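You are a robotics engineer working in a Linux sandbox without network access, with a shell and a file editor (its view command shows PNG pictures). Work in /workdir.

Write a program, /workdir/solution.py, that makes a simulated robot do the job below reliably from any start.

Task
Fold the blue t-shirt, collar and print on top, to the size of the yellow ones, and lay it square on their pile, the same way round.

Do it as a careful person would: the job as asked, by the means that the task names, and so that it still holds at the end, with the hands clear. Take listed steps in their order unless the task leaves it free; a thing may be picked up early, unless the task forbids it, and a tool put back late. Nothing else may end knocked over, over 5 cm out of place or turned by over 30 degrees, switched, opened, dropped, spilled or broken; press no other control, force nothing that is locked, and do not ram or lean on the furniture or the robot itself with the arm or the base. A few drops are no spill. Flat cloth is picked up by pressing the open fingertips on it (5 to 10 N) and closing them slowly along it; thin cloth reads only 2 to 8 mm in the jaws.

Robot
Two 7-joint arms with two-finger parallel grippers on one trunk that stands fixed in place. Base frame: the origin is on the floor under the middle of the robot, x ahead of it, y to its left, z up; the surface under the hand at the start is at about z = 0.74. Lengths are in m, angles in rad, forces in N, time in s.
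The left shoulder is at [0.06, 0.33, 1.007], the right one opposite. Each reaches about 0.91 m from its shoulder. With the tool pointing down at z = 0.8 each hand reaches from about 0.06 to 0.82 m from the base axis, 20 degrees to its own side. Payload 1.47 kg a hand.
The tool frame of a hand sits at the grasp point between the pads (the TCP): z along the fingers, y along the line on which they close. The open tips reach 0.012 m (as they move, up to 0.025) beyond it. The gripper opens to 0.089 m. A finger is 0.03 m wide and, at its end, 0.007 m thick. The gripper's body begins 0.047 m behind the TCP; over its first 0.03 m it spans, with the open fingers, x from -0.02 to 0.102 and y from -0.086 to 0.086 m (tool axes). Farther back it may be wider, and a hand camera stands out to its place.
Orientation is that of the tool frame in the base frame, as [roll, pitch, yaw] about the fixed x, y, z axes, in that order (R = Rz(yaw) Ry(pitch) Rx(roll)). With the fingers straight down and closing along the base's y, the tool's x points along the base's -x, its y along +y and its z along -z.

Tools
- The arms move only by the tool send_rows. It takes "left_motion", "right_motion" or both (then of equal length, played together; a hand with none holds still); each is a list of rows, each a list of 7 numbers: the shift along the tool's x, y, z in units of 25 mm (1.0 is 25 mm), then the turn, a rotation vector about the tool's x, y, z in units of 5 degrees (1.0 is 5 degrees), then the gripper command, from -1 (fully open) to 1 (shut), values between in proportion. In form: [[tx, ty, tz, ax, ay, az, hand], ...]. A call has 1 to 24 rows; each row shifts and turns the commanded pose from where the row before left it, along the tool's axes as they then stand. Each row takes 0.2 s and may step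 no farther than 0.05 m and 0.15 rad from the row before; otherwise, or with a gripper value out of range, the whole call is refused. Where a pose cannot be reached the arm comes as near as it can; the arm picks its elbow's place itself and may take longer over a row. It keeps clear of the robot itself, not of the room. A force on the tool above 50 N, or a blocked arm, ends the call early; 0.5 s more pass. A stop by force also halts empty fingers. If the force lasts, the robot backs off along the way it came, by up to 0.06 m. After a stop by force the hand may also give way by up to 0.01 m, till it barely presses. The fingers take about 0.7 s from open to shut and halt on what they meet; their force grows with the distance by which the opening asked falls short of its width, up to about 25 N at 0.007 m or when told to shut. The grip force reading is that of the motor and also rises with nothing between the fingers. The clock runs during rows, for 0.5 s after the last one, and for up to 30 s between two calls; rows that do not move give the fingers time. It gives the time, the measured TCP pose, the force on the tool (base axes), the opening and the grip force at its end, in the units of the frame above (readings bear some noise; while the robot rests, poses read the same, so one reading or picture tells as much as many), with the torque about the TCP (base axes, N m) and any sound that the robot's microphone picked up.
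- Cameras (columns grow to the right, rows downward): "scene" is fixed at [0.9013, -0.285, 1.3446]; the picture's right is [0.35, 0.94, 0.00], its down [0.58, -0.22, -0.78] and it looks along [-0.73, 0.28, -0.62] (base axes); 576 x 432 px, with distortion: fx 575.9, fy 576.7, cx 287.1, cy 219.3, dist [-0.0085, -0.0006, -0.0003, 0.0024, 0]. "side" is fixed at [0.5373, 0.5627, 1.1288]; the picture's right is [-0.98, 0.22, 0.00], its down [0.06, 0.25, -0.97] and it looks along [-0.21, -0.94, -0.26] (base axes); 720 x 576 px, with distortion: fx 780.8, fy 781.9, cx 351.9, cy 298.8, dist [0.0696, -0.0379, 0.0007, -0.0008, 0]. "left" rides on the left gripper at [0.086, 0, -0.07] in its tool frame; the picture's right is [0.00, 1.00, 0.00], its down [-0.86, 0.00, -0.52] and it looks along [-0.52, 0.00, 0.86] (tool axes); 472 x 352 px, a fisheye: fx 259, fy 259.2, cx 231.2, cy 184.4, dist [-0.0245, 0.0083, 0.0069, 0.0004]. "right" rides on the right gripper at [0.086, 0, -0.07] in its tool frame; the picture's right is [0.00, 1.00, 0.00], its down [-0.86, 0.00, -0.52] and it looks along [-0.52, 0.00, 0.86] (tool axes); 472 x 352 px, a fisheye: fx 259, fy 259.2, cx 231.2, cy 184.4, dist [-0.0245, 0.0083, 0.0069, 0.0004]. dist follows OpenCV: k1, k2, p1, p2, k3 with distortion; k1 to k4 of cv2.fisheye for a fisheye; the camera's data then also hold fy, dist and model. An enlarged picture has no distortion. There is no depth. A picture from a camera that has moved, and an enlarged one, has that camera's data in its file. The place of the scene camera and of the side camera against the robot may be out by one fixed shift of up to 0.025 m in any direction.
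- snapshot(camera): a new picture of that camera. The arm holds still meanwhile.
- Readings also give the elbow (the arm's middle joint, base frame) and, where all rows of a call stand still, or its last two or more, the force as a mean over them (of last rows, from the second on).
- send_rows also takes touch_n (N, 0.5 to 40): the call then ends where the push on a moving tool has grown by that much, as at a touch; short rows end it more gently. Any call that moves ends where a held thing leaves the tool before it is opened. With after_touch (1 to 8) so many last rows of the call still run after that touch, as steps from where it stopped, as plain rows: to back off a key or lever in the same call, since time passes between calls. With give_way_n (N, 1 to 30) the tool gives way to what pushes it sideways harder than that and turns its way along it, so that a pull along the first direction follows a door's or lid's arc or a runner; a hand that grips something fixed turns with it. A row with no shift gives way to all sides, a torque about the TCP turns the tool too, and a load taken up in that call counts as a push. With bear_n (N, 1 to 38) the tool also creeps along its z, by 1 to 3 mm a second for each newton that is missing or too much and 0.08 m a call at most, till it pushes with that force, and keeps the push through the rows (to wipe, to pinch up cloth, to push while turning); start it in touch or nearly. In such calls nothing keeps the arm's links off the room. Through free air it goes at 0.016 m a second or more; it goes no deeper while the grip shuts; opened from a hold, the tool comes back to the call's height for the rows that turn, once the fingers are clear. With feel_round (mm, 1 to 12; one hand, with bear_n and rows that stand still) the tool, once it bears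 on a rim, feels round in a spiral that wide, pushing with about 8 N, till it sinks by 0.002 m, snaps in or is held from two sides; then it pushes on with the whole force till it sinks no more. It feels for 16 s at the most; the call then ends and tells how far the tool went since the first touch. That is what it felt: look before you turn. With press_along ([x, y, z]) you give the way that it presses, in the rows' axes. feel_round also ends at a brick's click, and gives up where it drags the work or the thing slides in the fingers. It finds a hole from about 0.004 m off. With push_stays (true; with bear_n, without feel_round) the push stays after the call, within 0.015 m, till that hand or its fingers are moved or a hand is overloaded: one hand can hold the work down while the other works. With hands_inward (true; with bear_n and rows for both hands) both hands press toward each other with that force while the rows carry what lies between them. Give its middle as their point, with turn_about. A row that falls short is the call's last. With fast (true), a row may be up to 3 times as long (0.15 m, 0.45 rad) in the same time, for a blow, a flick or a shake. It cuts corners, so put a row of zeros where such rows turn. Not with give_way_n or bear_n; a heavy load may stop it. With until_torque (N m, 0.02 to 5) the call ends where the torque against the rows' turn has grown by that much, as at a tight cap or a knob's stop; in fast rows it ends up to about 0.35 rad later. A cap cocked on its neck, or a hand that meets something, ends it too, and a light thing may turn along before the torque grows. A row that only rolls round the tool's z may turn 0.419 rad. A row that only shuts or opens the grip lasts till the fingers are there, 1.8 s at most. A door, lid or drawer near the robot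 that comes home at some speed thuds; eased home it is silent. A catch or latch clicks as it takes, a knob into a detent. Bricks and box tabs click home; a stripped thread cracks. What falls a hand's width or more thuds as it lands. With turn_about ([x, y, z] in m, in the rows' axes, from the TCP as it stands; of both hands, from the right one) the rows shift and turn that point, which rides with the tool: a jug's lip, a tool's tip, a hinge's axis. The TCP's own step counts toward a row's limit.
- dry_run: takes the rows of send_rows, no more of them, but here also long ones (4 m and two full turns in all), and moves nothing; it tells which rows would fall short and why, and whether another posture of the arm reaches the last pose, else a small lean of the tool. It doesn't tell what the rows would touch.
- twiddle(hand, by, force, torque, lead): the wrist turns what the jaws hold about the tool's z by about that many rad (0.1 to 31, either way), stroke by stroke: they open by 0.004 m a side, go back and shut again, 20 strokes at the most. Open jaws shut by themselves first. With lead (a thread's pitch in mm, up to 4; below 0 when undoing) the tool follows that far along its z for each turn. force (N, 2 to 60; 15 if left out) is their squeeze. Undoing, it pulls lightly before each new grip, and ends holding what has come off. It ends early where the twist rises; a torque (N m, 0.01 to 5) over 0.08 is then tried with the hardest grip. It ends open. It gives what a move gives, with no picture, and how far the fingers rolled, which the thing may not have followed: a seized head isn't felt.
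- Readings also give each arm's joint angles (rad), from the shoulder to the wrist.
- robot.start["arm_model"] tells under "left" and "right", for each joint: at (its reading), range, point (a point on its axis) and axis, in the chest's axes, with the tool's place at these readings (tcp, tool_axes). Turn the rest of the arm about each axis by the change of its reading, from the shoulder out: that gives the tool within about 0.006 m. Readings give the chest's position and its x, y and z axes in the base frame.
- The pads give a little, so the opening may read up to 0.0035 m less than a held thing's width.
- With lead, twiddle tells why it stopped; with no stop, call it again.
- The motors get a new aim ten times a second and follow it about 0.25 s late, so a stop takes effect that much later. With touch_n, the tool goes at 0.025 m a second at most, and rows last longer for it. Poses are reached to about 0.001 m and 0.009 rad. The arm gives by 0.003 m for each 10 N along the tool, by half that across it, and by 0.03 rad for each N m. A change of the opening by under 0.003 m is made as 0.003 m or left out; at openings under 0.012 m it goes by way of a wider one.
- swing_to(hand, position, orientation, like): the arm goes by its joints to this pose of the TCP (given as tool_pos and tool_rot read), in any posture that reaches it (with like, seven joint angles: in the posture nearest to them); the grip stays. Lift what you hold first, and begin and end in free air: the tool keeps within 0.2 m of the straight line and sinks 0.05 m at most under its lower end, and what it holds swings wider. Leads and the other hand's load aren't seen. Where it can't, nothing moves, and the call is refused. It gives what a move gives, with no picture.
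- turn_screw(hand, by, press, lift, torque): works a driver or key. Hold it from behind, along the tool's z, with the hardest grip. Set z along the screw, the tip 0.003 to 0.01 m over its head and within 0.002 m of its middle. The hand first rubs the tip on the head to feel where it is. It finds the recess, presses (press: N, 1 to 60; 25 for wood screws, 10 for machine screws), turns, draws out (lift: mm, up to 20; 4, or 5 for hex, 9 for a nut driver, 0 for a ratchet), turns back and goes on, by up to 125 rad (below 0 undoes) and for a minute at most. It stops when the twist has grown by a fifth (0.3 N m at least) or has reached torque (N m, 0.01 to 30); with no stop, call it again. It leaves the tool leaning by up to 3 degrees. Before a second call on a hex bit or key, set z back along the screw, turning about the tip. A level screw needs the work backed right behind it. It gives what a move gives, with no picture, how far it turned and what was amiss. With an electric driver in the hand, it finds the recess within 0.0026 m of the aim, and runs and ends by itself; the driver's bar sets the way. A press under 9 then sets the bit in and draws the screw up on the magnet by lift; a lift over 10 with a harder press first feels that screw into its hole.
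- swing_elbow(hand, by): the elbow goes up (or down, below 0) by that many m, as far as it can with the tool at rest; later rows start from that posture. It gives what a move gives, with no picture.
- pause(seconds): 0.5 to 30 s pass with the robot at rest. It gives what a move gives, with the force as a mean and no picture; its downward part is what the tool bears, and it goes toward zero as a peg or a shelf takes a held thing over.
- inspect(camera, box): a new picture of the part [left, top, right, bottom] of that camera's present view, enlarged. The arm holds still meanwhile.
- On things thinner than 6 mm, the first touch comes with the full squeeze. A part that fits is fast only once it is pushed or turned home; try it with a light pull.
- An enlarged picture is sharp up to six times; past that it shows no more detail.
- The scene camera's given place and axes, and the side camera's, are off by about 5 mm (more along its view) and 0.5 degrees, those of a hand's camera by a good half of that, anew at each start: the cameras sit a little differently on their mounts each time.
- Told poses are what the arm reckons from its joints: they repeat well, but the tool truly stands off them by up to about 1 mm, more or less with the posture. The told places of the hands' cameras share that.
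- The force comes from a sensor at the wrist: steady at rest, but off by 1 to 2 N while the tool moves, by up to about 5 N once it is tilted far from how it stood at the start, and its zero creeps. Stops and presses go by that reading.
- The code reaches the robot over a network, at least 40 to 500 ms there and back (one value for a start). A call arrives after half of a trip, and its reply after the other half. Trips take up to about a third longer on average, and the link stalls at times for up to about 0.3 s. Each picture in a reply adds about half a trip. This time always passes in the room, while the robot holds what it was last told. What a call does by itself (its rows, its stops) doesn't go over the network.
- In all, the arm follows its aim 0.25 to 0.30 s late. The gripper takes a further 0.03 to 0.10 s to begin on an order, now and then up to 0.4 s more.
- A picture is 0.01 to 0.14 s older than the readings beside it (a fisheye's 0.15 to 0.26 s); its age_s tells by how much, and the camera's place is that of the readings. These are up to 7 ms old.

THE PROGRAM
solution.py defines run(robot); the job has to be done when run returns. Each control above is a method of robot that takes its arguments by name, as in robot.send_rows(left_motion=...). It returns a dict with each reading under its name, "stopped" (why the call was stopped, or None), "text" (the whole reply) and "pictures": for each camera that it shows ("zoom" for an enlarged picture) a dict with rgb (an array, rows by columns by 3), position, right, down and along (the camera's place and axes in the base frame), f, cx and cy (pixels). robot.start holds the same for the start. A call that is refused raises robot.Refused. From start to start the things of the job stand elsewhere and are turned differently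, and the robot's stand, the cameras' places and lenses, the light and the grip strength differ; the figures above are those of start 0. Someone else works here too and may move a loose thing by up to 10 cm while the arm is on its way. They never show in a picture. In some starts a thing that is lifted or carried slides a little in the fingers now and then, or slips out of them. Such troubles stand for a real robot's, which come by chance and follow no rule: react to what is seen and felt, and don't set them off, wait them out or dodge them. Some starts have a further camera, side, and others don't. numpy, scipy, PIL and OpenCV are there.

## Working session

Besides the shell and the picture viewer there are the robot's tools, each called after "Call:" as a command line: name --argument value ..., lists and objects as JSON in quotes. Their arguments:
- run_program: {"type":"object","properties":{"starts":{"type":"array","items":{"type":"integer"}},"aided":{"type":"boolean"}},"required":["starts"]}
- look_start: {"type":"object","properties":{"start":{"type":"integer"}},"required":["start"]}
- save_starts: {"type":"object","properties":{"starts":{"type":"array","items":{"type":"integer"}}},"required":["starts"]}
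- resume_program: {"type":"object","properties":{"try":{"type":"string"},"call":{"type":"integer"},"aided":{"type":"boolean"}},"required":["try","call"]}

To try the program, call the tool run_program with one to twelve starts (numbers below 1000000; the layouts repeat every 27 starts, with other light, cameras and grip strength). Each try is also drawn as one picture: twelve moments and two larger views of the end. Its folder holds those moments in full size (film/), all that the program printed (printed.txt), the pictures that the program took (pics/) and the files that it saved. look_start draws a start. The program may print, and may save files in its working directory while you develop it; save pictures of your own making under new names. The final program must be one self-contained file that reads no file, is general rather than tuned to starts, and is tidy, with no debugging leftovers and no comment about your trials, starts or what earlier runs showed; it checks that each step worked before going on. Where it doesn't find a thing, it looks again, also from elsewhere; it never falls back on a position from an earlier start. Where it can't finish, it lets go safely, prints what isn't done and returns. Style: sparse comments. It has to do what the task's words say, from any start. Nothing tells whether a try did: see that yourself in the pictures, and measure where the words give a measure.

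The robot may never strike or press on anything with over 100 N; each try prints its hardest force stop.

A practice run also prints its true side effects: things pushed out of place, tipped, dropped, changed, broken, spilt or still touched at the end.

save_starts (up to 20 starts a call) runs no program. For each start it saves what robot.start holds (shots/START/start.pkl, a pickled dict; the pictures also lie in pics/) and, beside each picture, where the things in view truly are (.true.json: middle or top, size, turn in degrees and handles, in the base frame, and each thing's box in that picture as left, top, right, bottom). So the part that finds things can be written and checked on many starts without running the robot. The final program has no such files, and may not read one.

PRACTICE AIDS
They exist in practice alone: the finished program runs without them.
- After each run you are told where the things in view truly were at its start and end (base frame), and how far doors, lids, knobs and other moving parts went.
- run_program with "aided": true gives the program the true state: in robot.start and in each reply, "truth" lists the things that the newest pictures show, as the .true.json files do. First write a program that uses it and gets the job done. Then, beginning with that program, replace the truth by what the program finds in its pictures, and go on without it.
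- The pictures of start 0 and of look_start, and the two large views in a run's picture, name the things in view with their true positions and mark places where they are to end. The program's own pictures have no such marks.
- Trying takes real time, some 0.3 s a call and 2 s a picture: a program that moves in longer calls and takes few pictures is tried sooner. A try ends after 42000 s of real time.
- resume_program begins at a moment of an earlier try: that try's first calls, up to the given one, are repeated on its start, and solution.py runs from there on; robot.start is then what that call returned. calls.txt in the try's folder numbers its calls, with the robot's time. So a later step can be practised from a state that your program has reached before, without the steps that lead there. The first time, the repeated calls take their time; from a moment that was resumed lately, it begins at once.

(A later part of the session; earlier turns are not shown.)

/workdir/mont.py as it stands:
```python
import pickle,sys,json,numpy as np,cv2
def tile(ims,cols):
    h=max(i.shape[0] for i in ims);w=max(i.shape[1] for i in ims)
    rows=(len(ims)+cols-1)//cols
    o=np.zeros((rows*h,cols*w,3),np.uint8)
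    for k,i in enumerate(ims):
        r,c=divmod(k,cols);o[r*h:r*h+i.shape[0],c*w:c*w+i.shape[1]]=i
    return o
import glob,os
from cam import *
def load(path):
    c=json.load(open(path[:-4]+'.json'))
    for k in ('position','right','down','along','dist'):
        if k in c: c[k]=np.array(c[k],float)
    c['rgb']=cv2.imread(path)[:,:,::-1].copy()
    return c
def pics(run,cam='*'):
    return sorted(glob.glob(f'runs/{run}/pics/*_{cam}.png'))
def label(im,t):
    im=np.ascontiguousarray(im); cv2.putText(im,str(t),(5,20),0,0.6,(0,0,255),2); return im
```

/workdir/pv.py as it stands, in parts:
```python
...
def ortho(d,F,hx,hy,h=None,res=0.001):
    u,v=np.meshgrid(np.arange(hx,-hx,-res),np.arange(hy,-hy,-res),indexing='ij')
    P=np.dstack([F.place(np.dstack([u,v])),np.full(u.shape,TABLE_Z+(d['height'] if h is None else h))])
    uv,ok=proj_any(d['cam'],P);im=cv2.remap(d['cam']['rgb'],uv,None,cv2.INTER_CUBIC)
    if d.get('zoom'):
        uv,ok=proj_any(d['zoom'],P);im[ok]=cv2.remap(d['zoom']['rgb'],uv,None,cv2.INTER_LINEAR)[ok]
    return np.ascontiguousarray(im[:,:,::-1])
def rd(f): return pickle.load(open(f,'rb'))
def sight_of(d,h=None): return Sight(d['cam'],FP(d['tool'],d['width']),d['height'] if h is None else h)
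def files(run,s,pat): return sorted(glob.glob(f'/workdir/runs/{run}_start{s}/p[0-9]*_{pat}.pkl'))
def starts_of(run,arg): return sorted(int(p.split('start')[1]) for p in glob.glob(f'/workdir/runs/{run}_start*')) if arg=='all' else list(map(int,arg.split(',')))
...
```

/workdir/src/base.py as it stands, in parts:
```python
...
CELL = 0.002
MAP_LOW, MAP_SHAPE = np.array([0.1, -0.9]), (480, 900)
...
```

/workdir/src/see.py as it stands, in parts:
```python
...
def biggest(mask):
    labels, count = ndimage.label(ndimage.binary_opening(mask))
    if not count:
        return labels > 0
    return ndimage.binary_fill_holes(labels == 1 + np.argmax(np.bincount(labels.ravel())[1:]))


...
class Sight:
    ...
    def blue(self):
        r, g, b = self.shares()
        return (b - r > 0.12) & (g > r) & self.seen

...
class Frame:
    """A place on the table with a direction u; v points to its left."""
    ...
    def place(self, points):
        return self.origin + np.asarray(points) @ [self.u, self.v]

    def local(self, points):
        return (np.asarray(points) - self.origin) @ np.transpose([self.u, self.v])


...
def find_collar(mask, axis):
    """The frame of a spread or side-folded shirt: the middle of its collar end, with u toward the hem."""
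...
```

View /workdir/v/fin.png

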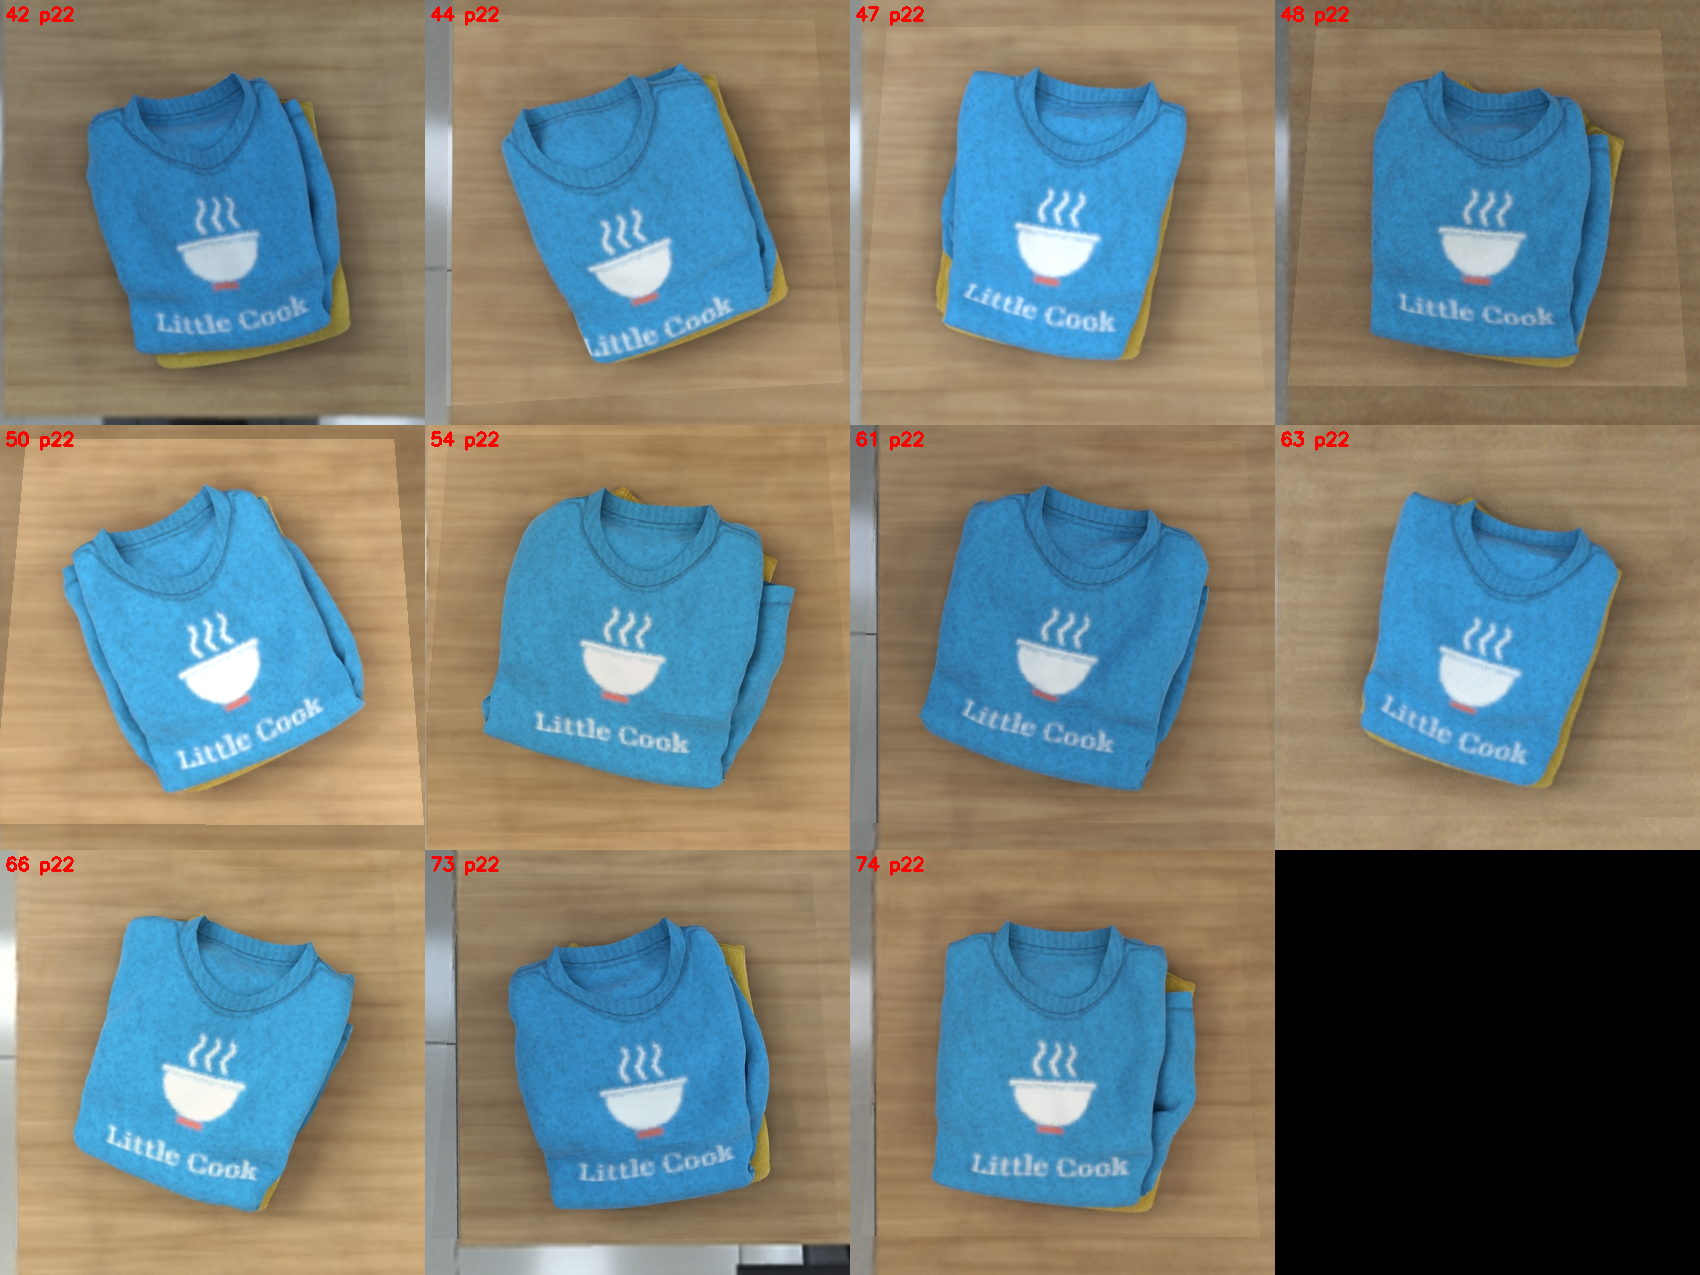

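View /workdir/v/par.png

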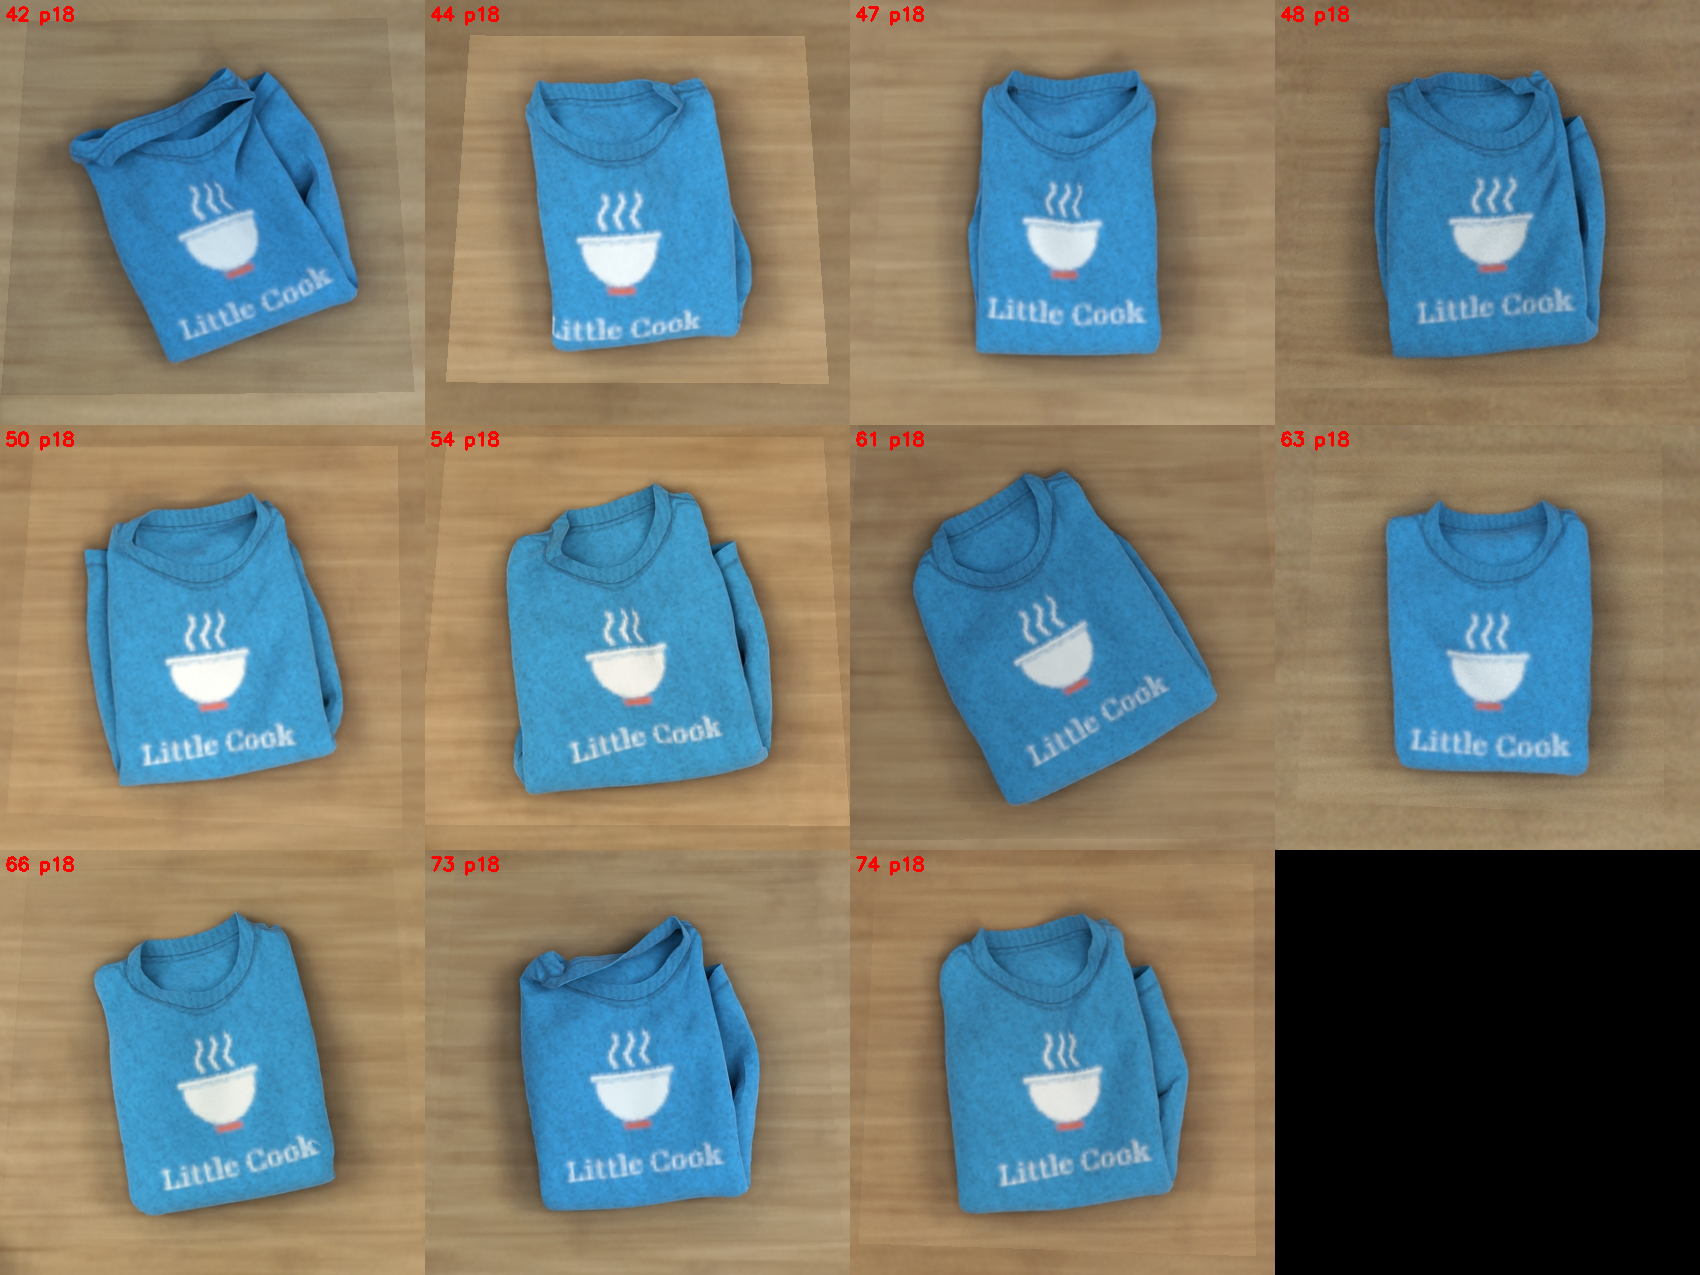

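View /workdir/v/strip.png

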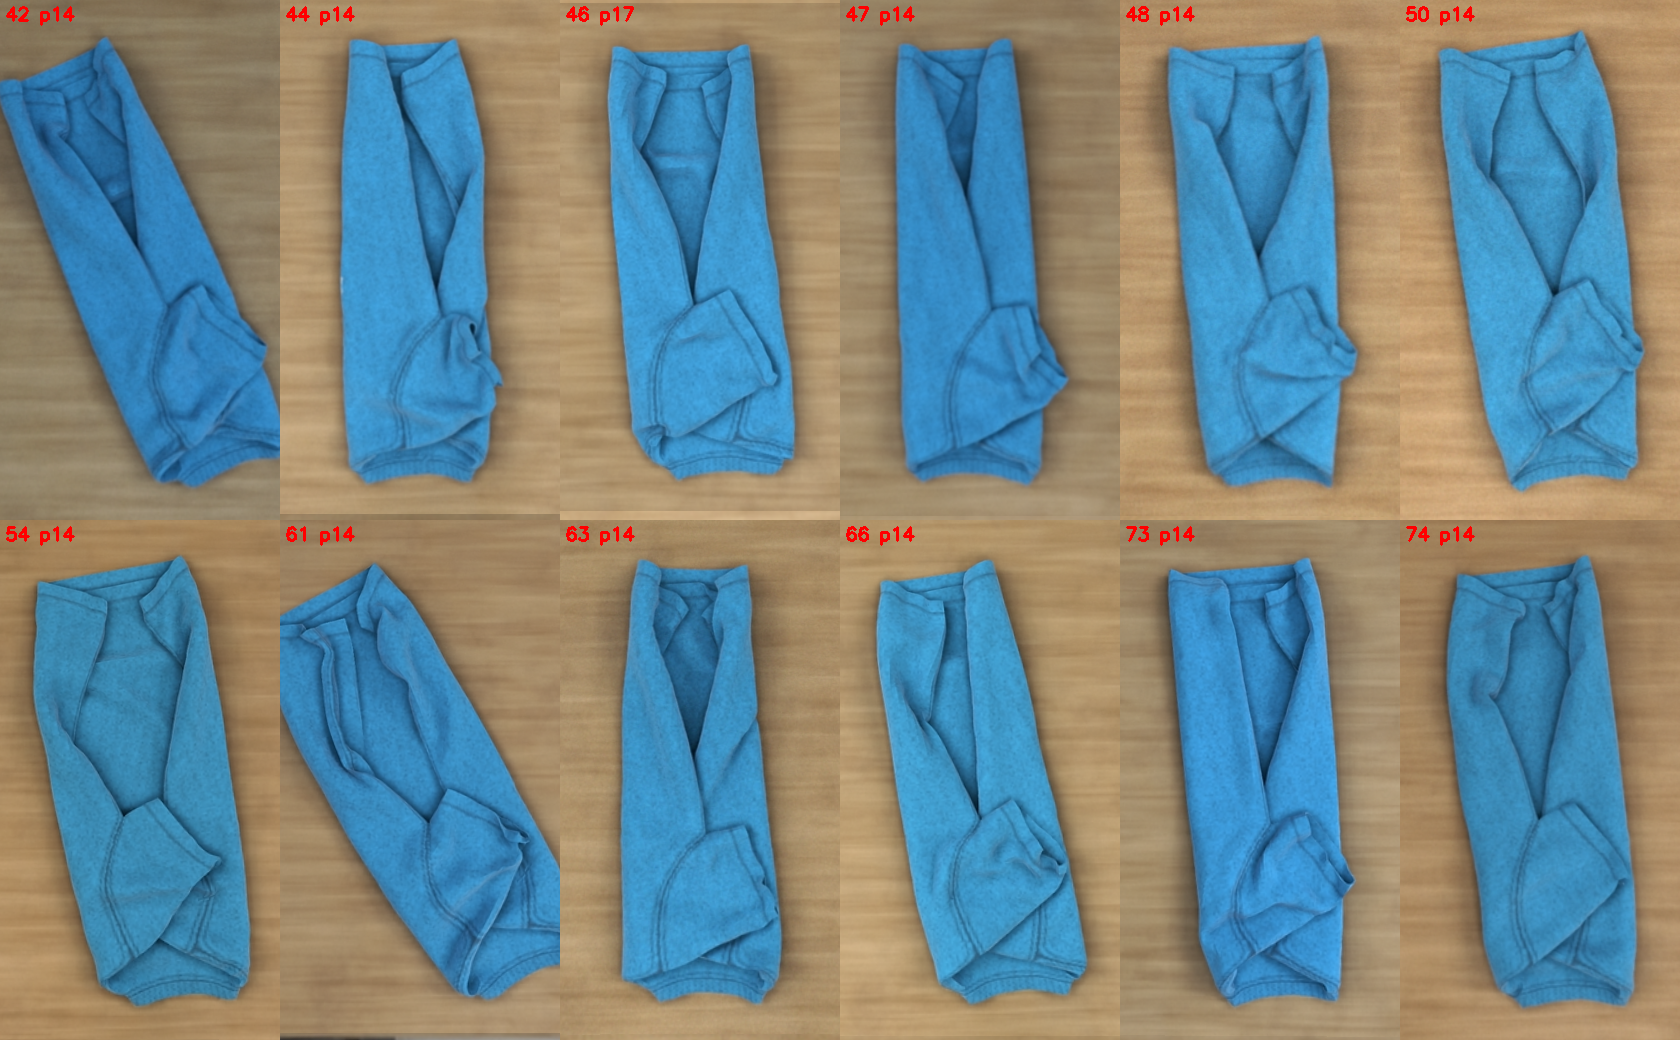

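```bash
cd /workdir && cat lib.py && cat > ov.py <<'E'
# ov.py RUN starts : strip outline over the parcel picture, in the strip's frame
from pv import *
run=sys.argv[1];ims=[]
for s in starts_of(run,sys.argv[2]):
    f=files(run,s,'fold_sides_blue');g=files(run,s,'stack_blue')
    if not f or not g: continue
    d=rd(f[-1]);S=sight_of(d);m=biggest(S.blue())
    ang=np.radians(float([l for l in open(f'runs/{run}_start{s}/log.txt') if l.startswith('ROOM')][-1].split()[-1]))
    F,miss=find_collar(m,ang);C=Frame(F.place([0.22,0]),F.angle)
    e=rd(g[0]);res=0.001
    a=ortho(d,C,0.26,0.14,res=res);b=ortho(e,C,0.26,0.14,h=0.01,res=res)
    cs=cv2.findContours(m.astype(np.uint8),cv2.RETR_EXTERNAL,cv2.CHAIN_APPROX_NONE)[0][0][:,0,::-1]
    L=C.local(MAP_LOW+CELL*cs);px=np.c_[(0.14-L[:,1])/res,(0.26-L[:,0])/res].astype(np.int32)
    for im in (a,b):
        cv2.polylines(im,[px],True,(0,0,255),1);cv2.line(im,(140,0),(140,520),(0,255,255),1)
    hand=lambda d:'L' if d['tool'][1][1,0]*0+d['cam']['position'][1]-d['tool'][0][1]>0 else 'R'
    ims.append(label(b,'%d %s%s'%(s,hand(d),hand(e))))
cv2.imwrite('v/a.png',tile(ims,6))
E
python ov.py 012 all; grep -E "PINCH|ROOM|fold_in_half" runs/012_start54/log.txt | cut -c1-260
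```

```text
import sys,pickle,glob,os,json,re
from mont import tile,label,load
exec(''.join(open(f'/workdir/src/{k}.py').read() for k in ('base','see','act','job')))
class FP:
    def __init__(s,tool,w=FULL): s.t,s.width=tool,w
    def frame(s): return s.t
def toolof(st,h):
    return FP((np.array(st[h+'_tool_pos']),Rotation.from_euler('xyz',st[h+'_tool_rot']).as_matrix()),st[h+'_width'])
def blue_t(tr): return ([t for t in tr or [] if 'blue' in t['name']] or [None])[0]
def ix(p): return np.round((np.asarray(p)[...,:2]-MAP_LOW)/CELL)[...,::-1].astype(np.int32)
def crop(im,c,hx,hy,z=1):
    i=ix(c)[::-1];a,b=int(hx/CELL),int(hy/CELL)
    im=cv2.copyMakeBorder(im,a,a,b,b,cv2.BORDER_CONSTANT)[i[0]:i[0]+2*a,i[1]:i[1]+2*b]
    im=np.ascontiguousarray(im[::-1,::-1,::-1])
    return cv2.resize(im,None,fx=z,fy=z,interpolation=cv2.INTER_CUBIC) if z!=1 else im
ROOM [ 0.61 -0.21] 0
PINCH lay_by_ends True {'l': ([0.493, -0.018], 120, [0.0, 0.0], 0.0061), 'r': ([0.591, -0.186], -240, [0.0, 0.0], 0.0048)} gap 0.020
ROOM [ 0.71 -0.16] 5
PINCH lay_by_hem True {'l': ([0.349, -0.056], 52, [0.0, 0.0], 0.0023), 'r': ([0.382, -0.349], -38, [0.0, 0.0], 0.0032)} gap 0.114
PINCH fold_sides True {'r': ([0.503, -0.388], -171, [0.0, 0.0], 0.0032)} gap 0.441
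PINCH fold_sides True {'r': ([0.429, 0.014], -170, [0.0, 0.0], 0.0021)} gap 0.305
 82 fold_in_half send_[15] t=194.5 real=9 L 0.340 -0.042 0.943 w0.0437 F1 q-0.6,-0.7,1.6 | R 0.348 -0.370 0.945 w0.0451 F1 q-0.0,-0.5,0.8 
 83 fold_in_half send_[4] t=196.3 real=1 L 0.339 -0.143 0.843 w0.0437 F1 q-1.0,-0.8,1.7 | R 0.349 -0.270 0.844 w0.0451 F1 q0.2,-0.4,0.9 
 86 fold_in_half send_[3] t=199.4 real=8 L 0.339 -0.142 0.777 w0.0437 F1 q-1.1,-0.9,1.6 | R 0.348 -0.270 0.777 w0.0451 F1 q0.2,-0.1,0.7 
 87 fold_in_half send_[6] t=204.3 real=102 L 0.343 -0.147 0.770 w0.0032 F8 q-1.1,-0.9,1.6 | R 0.350 -0.267 0.770 w0.0036 F8 q0.3,-0.1,0.7 
PINCH fold_in_half True {'l': ([0.34, -0.149], 260, [0.04, -0.24], 0.0032), 'r': ([0.347, -0.264], -240, [-0.04, 0.24], 0.0036)} gap 0.047
 88 fold_in_half send_[20] t=209.4 real=120 L 0.719 -0.073 0.785 w0.0032 F2 q-2.3,-1.4,1.5 | R 0.733 -0.204 0.790 w0.0032 F2 q0.1,1.0,1.0 
 89 fold_in_half send_[7] t=212.8 real=48 L 0.746 -0.066 0.902 w0.0451 F2 q-2.3,-1.2,1.5 | R 0.760 -0.199 0.907 w0.0443 F1 q0.1,1.0,1.1 
PINCH stack True {'l': ([0.565, -0.074], 260, [0.02, -0.24], 0.0076), 'r': ([0.584, -0.23], -250, [-0.02, 0.24], 0.0084)} gap 0.088
```

View /workdir/v/a.png

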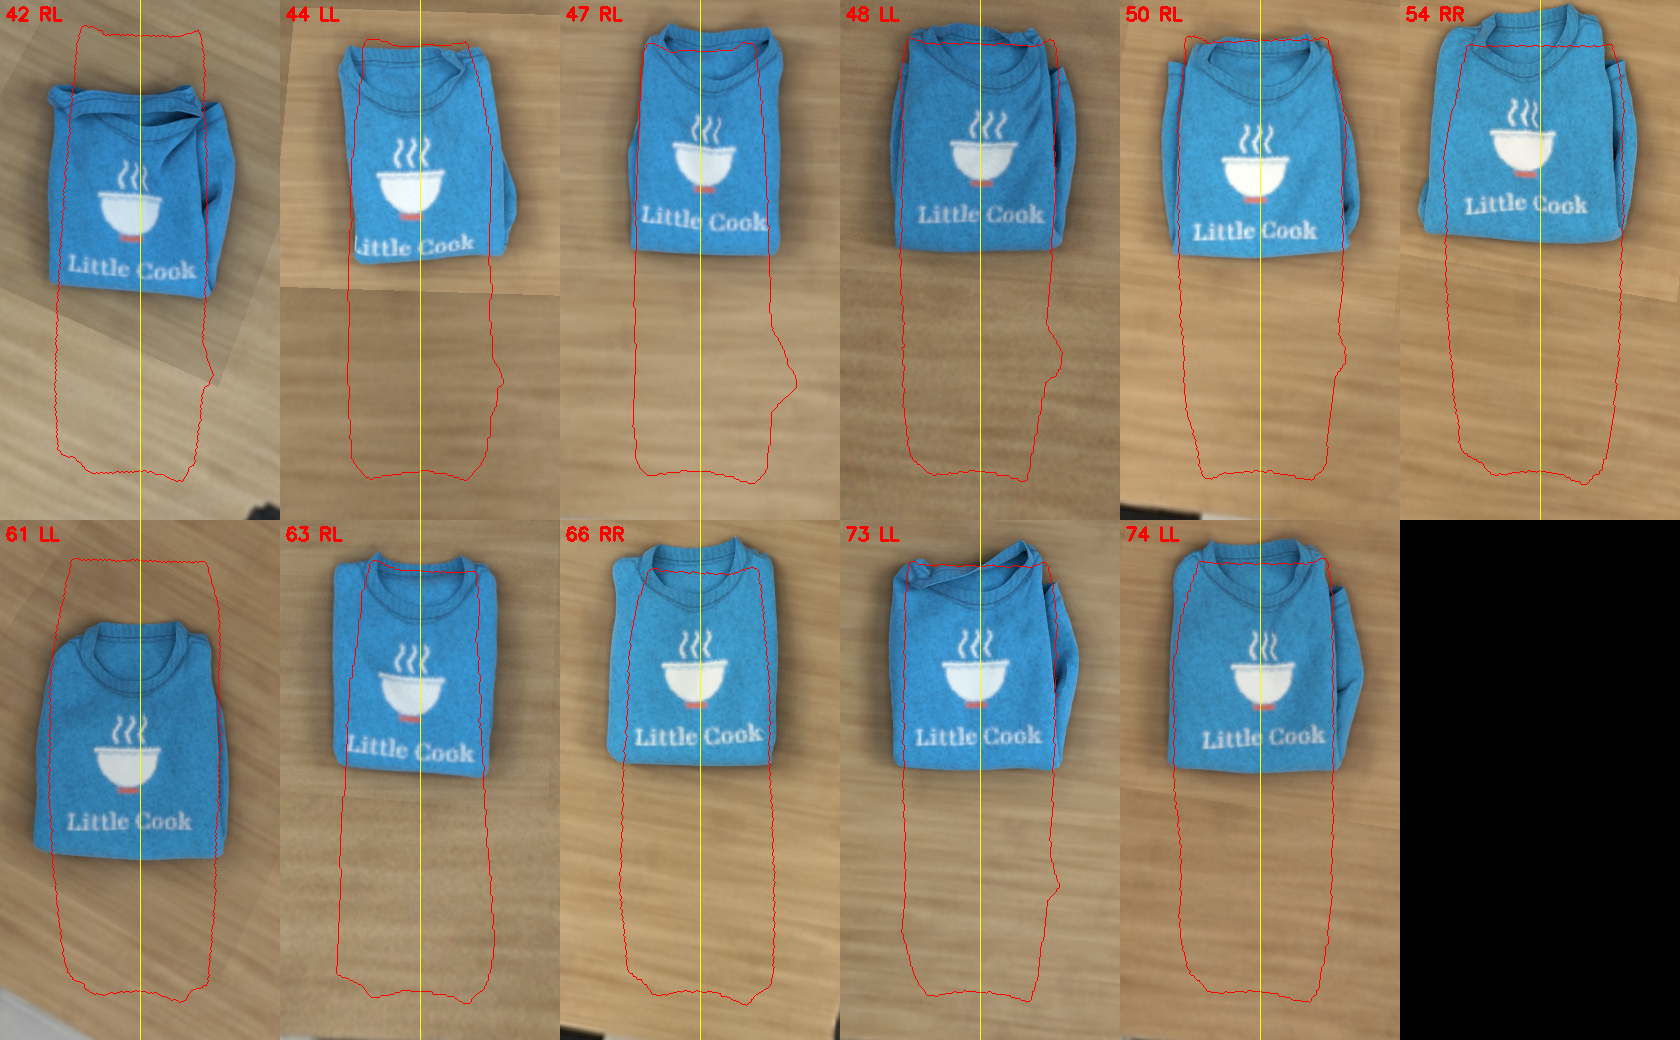

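```bash
cd /workdir && cut -c1-250 runs/012_start46/log.txt | grep -v FOUND | tail -48; ls runs/012_start46 runs/012_start46/film
```

```text
 67 fold_sides swing[0] t=137.6 real=2 L 0.299 0.535 1.175 w0.0888 F1 q-0.7,-0.5,-0.7 | R 0.425 -0.015 1.183 w0.0888 F0 q-0.0,-0.2,0.7 
 68 fold_sides swing[0] t=140.0 real=2 L 0.299 0.535 1.175 w0.0888 F0 q-0.7,-0.5,-0.7 | R 0.425 -0.015 1.183 w0.0888 F1 q0.6,-0.1,0.8 
 69 fold_sides pause[0] t=141.1 real=1 L 0.299 0.535 1.175 w0.0888 F1 q-0.7,-0.5,-0.7 | R 0.425 -0.015 1.183 w0.0888 F0 q0.6,-0.1,0.8 
 71 fold_sides send_[14] t=145.6 real=3 L 0.414 0.064 1.185 w0.0888 F1 q-0.7,-0.6,0.3 | R 0.300 -0.487 1.177 w0.0888 F1 q0.3,-0.7,-0.1 
 72 fold_sides swing[0] t=148.7 real=2 L 0.414 0.064 1.185 w0.0888 F1 q0.6,-0.3,0.7 | R 0.301 -0.486 1.177 w0.0888 F1 q0.3,-0.7,-0.1 
 73 fold_sides swing[0] t=151.3 real=2 L 0.414 0.064 1.185 w0.0888 F1 q0.6,-0.3,0.7 | R 0.301 -0.487 1.177 w0.0888 F0 q-0.5,-0.6,-0.6 
 74 fold_sides pause[0] t=152.4 real=1 L 0.414 0.064 1.185 w0.0888 F0 q0.6,-0.3,0.7 | R 0.301 -0.487 1.177 w0.0888 F0 q-0.5,-0.6,-0.6 
 77 fold_sides send_[9] t=156.1 real=3 L 0.364 0.201 0.946 w0.0317 F0 q0.5,-0.5,0.6 | R 0.300 -0.470 1.175 w0.0888 F0 q-0.5,-0.6,-0.5 
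 78 fold_sides send_[4] t=157.7 real=1 L 0.364 0.202 0.845 w0.0317 F1 q0.5,-0.3,0.6 | R 0.300 -0.470 1.175 w0.0888 F0 q-0.5,-0.6,-0.5 
 80 fold_sides send_[3] t=159.1 real=10 L 0.364 0.201 0.773 w0.0317 F0 q0.5,-0.0,0.5 | R 0.300 -0.470 1.175 w0.0888 F0 q-0.5,-0.6,-0.5 
 81 fold_sides send_[6] t=161.3 real=37 L 0.366 0.200 0.768 w0.0023 F6 q0.5,-0.0,0.5 | R 0.300 -0.470 1.175 w0.0888 F0 q-0.5,-0.6,-0.5 
PINCH fold_sides True {'l': ([0.364, 0.201], 188, [0.0, 0.0], 0.0023)} gap 0.380
 82 fold_sides send_[16] t=165.9 real=78 L 0.369 -0.066 0.778 w0.0023 F0 q0.8,0.4,1.1 | R 0.300 -0.470 1.175 w0.0888 F1 q-0.5,-0.6,-0.5 
 83 fold_sides send_[7] t=168.2 real=30 L 0.373 -0.095 0.899 w0.0320 F1 q0.8,0.3,1.1 | R 0.300 -0.470 1.175 w0.0888 F0 q-0.5,-0.6,-0.5 
 84 fold_sides send_[8] t=171.2 real=2 L 0.421 0.058 1.183 w0.0888 F1 q0.6,-0.2,0.7 | R 0.301 -0.490 1.175 w0.0888 F0 q-0.5,-0.6,-0.6 
 85 fold_sides pause[0] t=172.3 real=1 L 0.421 0.058 1.183 w0.0888 F1 q0.6,-0.2,0.7 | R 0.301 -0.490 1.175 w0.0888 F0 q-0.5,-0.6,-0.6 
 87 fold_sides send_[14] t=176.7 real=3 L 0.302 0.543 1.177 w0.0888 F1 q0.4,-0.7,-0.2 | R 0.423 -0.007 1.184 w0.0888 F0 q-0.7,-0.4,0.5 
 88 fold_sides swing[0] t=179.6 real=2 L 0.302 0.544 1.177 w0.0888 F1 q-0.7,-0.4,-0.7 | R 0.423 -0.007 1.184 w0.0888 F0 q-0.7,-0.4,0.5 
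 89 fold_sides swing[0] t=182.8 real=2 L 0.302 0.544 1.177 w0.0888 F0 q-0.7,-0.4,-0.7 | R 0.423 -0.007 1.184 w0.0888 F0 q0.6,-0.1,0.8 
 90 fold_sides pause[0] t=184.0 real=1 L 0.302 0.544 1.177 w0.0888 F1 q-0.7,-0.4,-0.7 | R 0.423 -0.008 1.184 w0.0888 F0 q0.6,-0.1,0.8 
 93 fold_in_half send_[14] t=188.0 real=3 L 0.271 0.145 0.944 w0.0449 F1 q-0.6,-1.4,1.1 | R 0.271 -0.182 0.944 w0.0452 F0 q0.4,-0.9,1.4 
 94 fold_in_half send_[4] t=189.4 real=1 L 0.270 0.045 0.845 w0.0449 F1 q-0.5,-1.3,1.3 | R 0.271 -0.083 0.844 w0.0452 F1 q0.6,-0.4,1.5 
 97 fold_in_half send_[3] t=191.0 real=10 L 0.271 0.046 0.777 w0.0449 F1 q-0.6,-1.1,1.2 | R 0.272 -0.082 0.777 w0.0452 F0 q0.7,-0.1,1.3 
 98 fold_in_half send_[6] t=198.2 real=166 L 0.272 0.042 0.770 w0.0000 F8 q-0.6,-1.1,1.2 | R 0.274 -0.078 0.770 w0.0063 F8 q0.7,-0.0,1.3 
 99 fold_in_half send_[7] t=201.1 real=30 L 0.272 0.043 0.886 w0.0449 F0 q-0.4,-1.1,1.3 | R 0.273 -0.079 0.886 w0.0452 F0 q0.6,-0.5,1.6 
PINCH fold_in_half False {'l': ([0.271, 0.039], 257, [0.03, -0.24], 0.0449), 'r': ([0.27, -0.077], -243, [-0.03, 0.24], 0.0452)} gap 0.048
100 fold_sides send_[13] t=205.1 real=3 L 0.302 0.544 1.175 w0.0449 F1 q-0.9,-0.4,0.6 | R 0.414 -0.004 1.183 w0.0888 F1 q0.5,-0.1,0.8 
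101 fold_sides pause[0] t=206.2 real=1 L 0.302 0.544 1.175 w0.0449 F0 q-0.9,-0.4,0.6 | R 0.414 -0.004 1.183 w0.0888 F1 q0.5,-0.1,0.8 
104 fold_in_half send_[13] t=210.6 real=3 L 0.272 0.150 0.943 w0.0449 F0 q-0.4,-1.2,1.1 | R 0.277 -0.180 0.944 w0.0452 F0 q0.3,-0.8,1.4 
105 fold_in_half send_[4] t=212.2 real=1 L 0.272 0.051 0.844 w0.0449 F0 q-0.5,-1.1,1.2 | R 0.276 -0.081 0.845 w0.0452 F0 q0.5,-0.4,1.5 
108 fold_in_half send_[3] t=213.8 real=8 L 0.274 0.050 0.777 w0.0449 F0 q-0.6,-1.1,1.1 | R 0.277 -0.080 0.777 w0.0452 F0 q0.6,-0.1,1.3 
109 fold_in_half send_[6] t=221.2 real=174 L 0.275 0.046 0.769 w0.0017 F7 q-0.6,-1.1,1.1 | R 0.278 -0.075 0.771 w0.0040 F6 q0.6,-0.0,1.2 
PINCH fold_in_half True {'l': ([0.274, 0.044], 256, [0.03, -0.24], 0.0017), 'r': ([0.275, -0.074], -244, [-0.03, 0.24], 0.004)} gap 0.049
110 fold_in_half send_[19] t=225.8 real=99 L 0.646 0.091 0.788 w0.0007 F0 q-2.0,-1.1,1.0 | R 0.648 -0.040 0.784 w0.0040 F1 q0.3,0.8,1.4 
Traceback (most recent call last):
  File "solution.py", line 1046, in run
    job.do()
    ~~~~~~^^
  File "solution.py", line 963, in do
    self.fold_in_half()
    ~~~~~~~~~~~~~~~~~^^
  File "solution.py", line 909, in fold_in_half
    check_hold(self.arms, HANDS)
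    ~~~~~~~~~~^^^^^^^^^^^^^^^^^^
  File "solution.py", line 590, in check_hold
    raise Trouble('the shirt slipped out of the fingers')
<run_path>.Trouble: the shirt slipped out of the fingers

runs/012_start46:
calls.txt
film
film.png
log.txt
p01_survey_right.pkl
p02_survey_left.pkl
p03_measure_pile_yellow.pkl
p04_spread_blue.pkl
p05_lay_by_ends_left.pkl
p06_lay_by_ends_right.pkl
p07_spread_blue.pkl
p08_lay_by_hem_left.pkl
p09_lay_by_hem_right.pkl
p10_fold_sides_blue.pkl
p11_fold_sides_right.pkl
p12_fold_sides_blue.pkl
p13_fold_sides_left.pkl
p14_fold_sides_blue.pkl
p15_fold_in_half_left.pkl
p16_fold_in_half_right.pkl
p17_fold_sides_blue.pkl
p18_fold_in_half_left.pkl
p19_fold_in_half_right.pkl
pics
printed.txt
solution.py

runs/012_start46/film:
00_0s.png
01_20s.png
02_31s.png
03_52s.png
04_72s.png
05_92s.png
06_105s.png
07_130s.png
08_156s.png
09_188s.png
10_211s.png
11_226s.png
```

View /workdir/runs/012_start46/film.png

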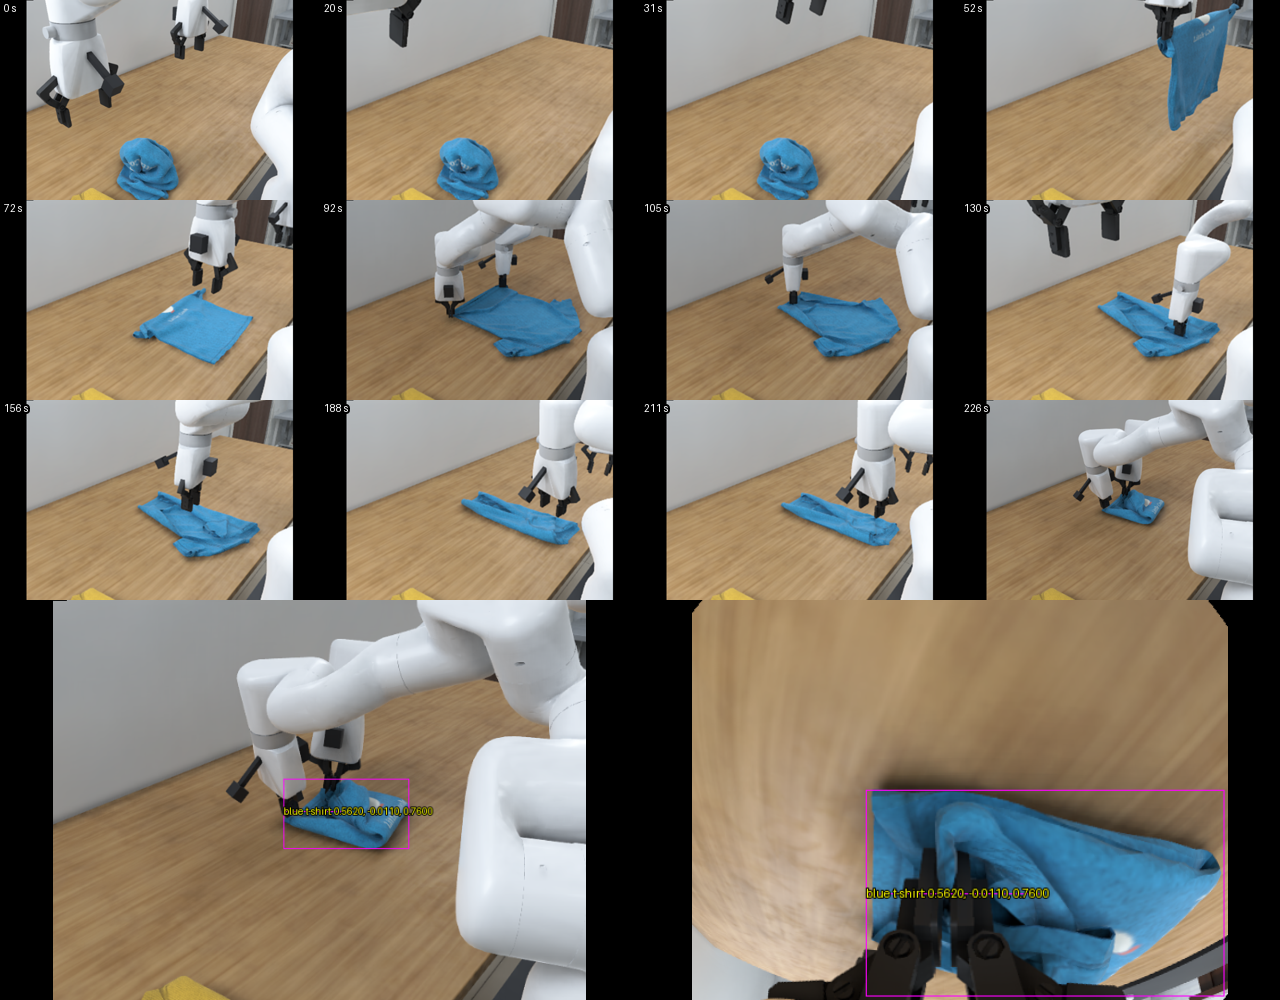

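```bash
cd /workdir && cat > t7.py <<'E'
from pv import *
ims=[]
for f,g in (('p14_fold_sides_blue',[[0.271,0.039],[0.27,-0.077]]),('p17_fold_sides_blue',[[0.274,0.044],[0.275,-0.074]])):
    d=rd(f'runs/012_start46/{f}.pkl');C=Frame([0.32,-0.01],0);res=0.0004
    im=ortho(d,C,0.1,0.12,res=res)
    for p in g:
        L=C.local(p);c=(int((0.12-L[1])/res),int((0.1-L[0])/res))
        cv2.rectangle(im,(c[0]-int(.015/res),c[1]-int(.0225/res)),(c[0]+int(.015/res),c[1]+int(.0225/res)),(0,0,255),1)
    ims.append(im)
for f in ('p15_fold_in_half_left','p18_fold_in_half_left'):
    ims.append(cv2.resize(rd(f'runs/012_start46/{f}.pkl')['cam']['rgb'][:,:,::-1],(600,500)))
cv2.imwrite('v/a.png',tile(ims,2))
E
python t7.py; grep -h "PINCH fold_in_half" runs/012_start*/log.txt | cut -c1-200; grep -h "fold_in_half send_\[6\]" runs/012_start*/log.txt | cut -c1-200
```

```text
PINCH fold_in_half True {'l': ([0.36, -0.382], 275, [0.1, -0.22], 0.0048), 'r': ([0.393, -0.49], -225, [-0.1, 0.22], 0.0041)} gap 0.039
PINCH fold_in_half True {'l': ([0.278, -0.144], 252, [0.01, -0.24], 0.0049), 'r': ([0.28, -0.256], -248, [-0.01, 0.24], 0.0038)} gap 0.043
PINCH fold_in_half False {'l': ([0.271, 0.039], 257, [0.03, -0.24], 0.0449), 'r': ([0.27, -0.077], -243, [-0.03, 0.24], 0.0452)} gap 0.048
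PINCH fold_in_half True {'l': ([0.274, 0.044], 256, [0.03, -0.24], 0.0017), 'r': ([0.275, -0.074], -244, [-0.03, 0.24], 0.004)} gap 0.049
PINCH fold_in_half True {'l': ([0.424, 0.057], 252, [0.01, -0.24], 0.0053), 'r': ([0.42, -0.055], -248, [-0.01, 0.24], 0.0055)} gap 0.043
PINCH fold_in_half True {'l': ([0.337, 0.045], 255, [0.02, -0.24], 0.0052), 'r': ([0.338, -0.067], -245, [-0.02, 0.24], 0.006)} gap 0.043
PINCH fold_in_half True {'l': ([0.309, -0.083], 257, [0.03, -0.24], 0.0051), 'r': ([0.322, -0.194], -243, [-0.03, 0.24], 0.0041)} gap 0.042
PINCH fold_in_half True {'l': ([0.34, -0.149], 260, [0.04, -0.24], 0.0032), 'r': ([0.347, -0.264], -240, [-0.04, 0.24], 0.0036)} gap 0.047
PINCH fold_in_half True {'l': ([0.458, -0.33], 280, [0.12, -0.21], 0.0041), 'r': ([0.507, -0.431], -220, [-0.12, 0.21], 0.0035)} gap 0.043
PINCH fold_in_half True {'l': ([0.374, -0.009], 253, [0.01, -0.24], 0.0028), 'r': ([0.366, -0.128], -247, [-0.01, 0.24], 0.0035)} gap 0.050
PINCH fold_in_half True {'l': ([0.326, -0.129], 261, [0.05, -0.24], 0.005), 'r': ([0.338, -0.24], -239, [-0.05, 0.24], 0.004)} gap 0.043
PINCH fold_in_half True {'l': ([0.277, 0.035], 256, [0.02, -0.24], 0.0036), 'r': ([0.282, -0.077], -244, [-0.02, 0.24], 0.0036)} gap 0.043
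PINCH fold_in_half True {'l': ([0.429, 0.037], 257, [0.03, -0.24], 0.0044), 'r': ([0.432, -0.075], -243, [-0.03, 0.24], 0.0039)} gap 0.043
 84 fold_in_half send_[6] t=187.7 real=180 L 0.359 -0.380 0.770 w0.0048 F8 q-1.6,-1.6,2.4 | R 0.396 -0.493 0.770 w0.0041 F7 q-0.3,0.2,0.1 
 90 fold_in_half send_[6] t=191.9 real=196 L 0.280 -0.143 0.770 w0.0049 F7 q-0.9,-1.0,1.4 | R 0.283 -0.259 0.769 w0.0038 F8 q0.4,-0.3,0.9 
 98 fold_in_half send_[6] t=198.2 real=166 L 0.272 0.042 0.770 w0.0000 F8 q-0.6,-1.1,1.2 | R 0.274 -0.078 0.770 w0.0063 F8 q0.7,-0.0,1.3 
109 fold_in_half send_[6] t=221.2 real=174 L 0.275 0.046 0.769 w0.0017 F7 q-0.6,-1.1,1.1 | R 0.278 -0.075 0.771 w0.0040 F6 q0.6,-0.0,1.2 
 91 fold_in_half send_[6] t=203.1 real=155 L 0.427 0.060 0.771 w0.0053 F7 q-1.5,-0.5,1.0 | R 0.422 -0.057 0.770 w0.0055 F7 q-0.1,0.3,1.7 
 93 fold_in_half send_[6] t=225.7 real=184 L 0.339 0.047 0.770 w0.0052 F8 q-0.9,-0.9,1.0 | R 0.341 -0.069 0.770 w0.0060 F7 q0.6,0.1,1.3 
 87 fold_in_half send_[6] t=207.2 real=178 L 0.312 -0.081 0.769 w0.0051 F7 q-0.9,-0.8,1.4 | R 0.326 -0.196 0.770 w0.0041 F6 q0.4,-0.1,0.9 
 87 fold_in_half send_[6] t=204.3 real=102 L 0.343 -0.147 0.770 w0.0032 F8 q-1.1,-0.9,1.6 | R 0.350 -0.267 0.770 w0.0036 F8 q0.3,-0.1,0.7 
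 81 fold_in_half send_[6] t=168.3 real=71 L 0.460 -0.328 0.770 w0.0041 F8 q0.8,1.3,2.9 | R 0.511 -0.433 0.770 w0.0035 F8 q-0.2,0.4,0.2 
 97 fold_in_half send_[6] t=205.2 real=86 L 0.375 -0.007 0.770 w0.0028 F8 q-1.2,-0.7,1.1 | R 0.369 -0.130 0.770 w0.0035 F10 q-1.2,-0.4,0.8 
 90 fold_in_half send_[6] t=189.2 real=176 L 0.327 -0.127 0.770 w0.0050 F7 q-1.0,-0.9,1.6 | R 0.341 -0.243 0.770 w0.0040 F8 q0.3,-0.1,0.7 
 99 fold_in_half send_[6] t=220.1 real=160 L 0.279 0.037 0.769 w0.0036 F7 q-0.6,-1.1,1.1 | R 0.285 -0.078 0.770 w0.0036 F9 q0.7,-0.0,1.3 
 87 fold_in_half send_[6] t=203.8 real=178 L 0.431 0.038 0.770 w0.0044 F8 q0.6,0.3,1.5 | R 0.436 -0.077 0.770 w0.0039 F7 q-0.1,0.3,1.5 
```

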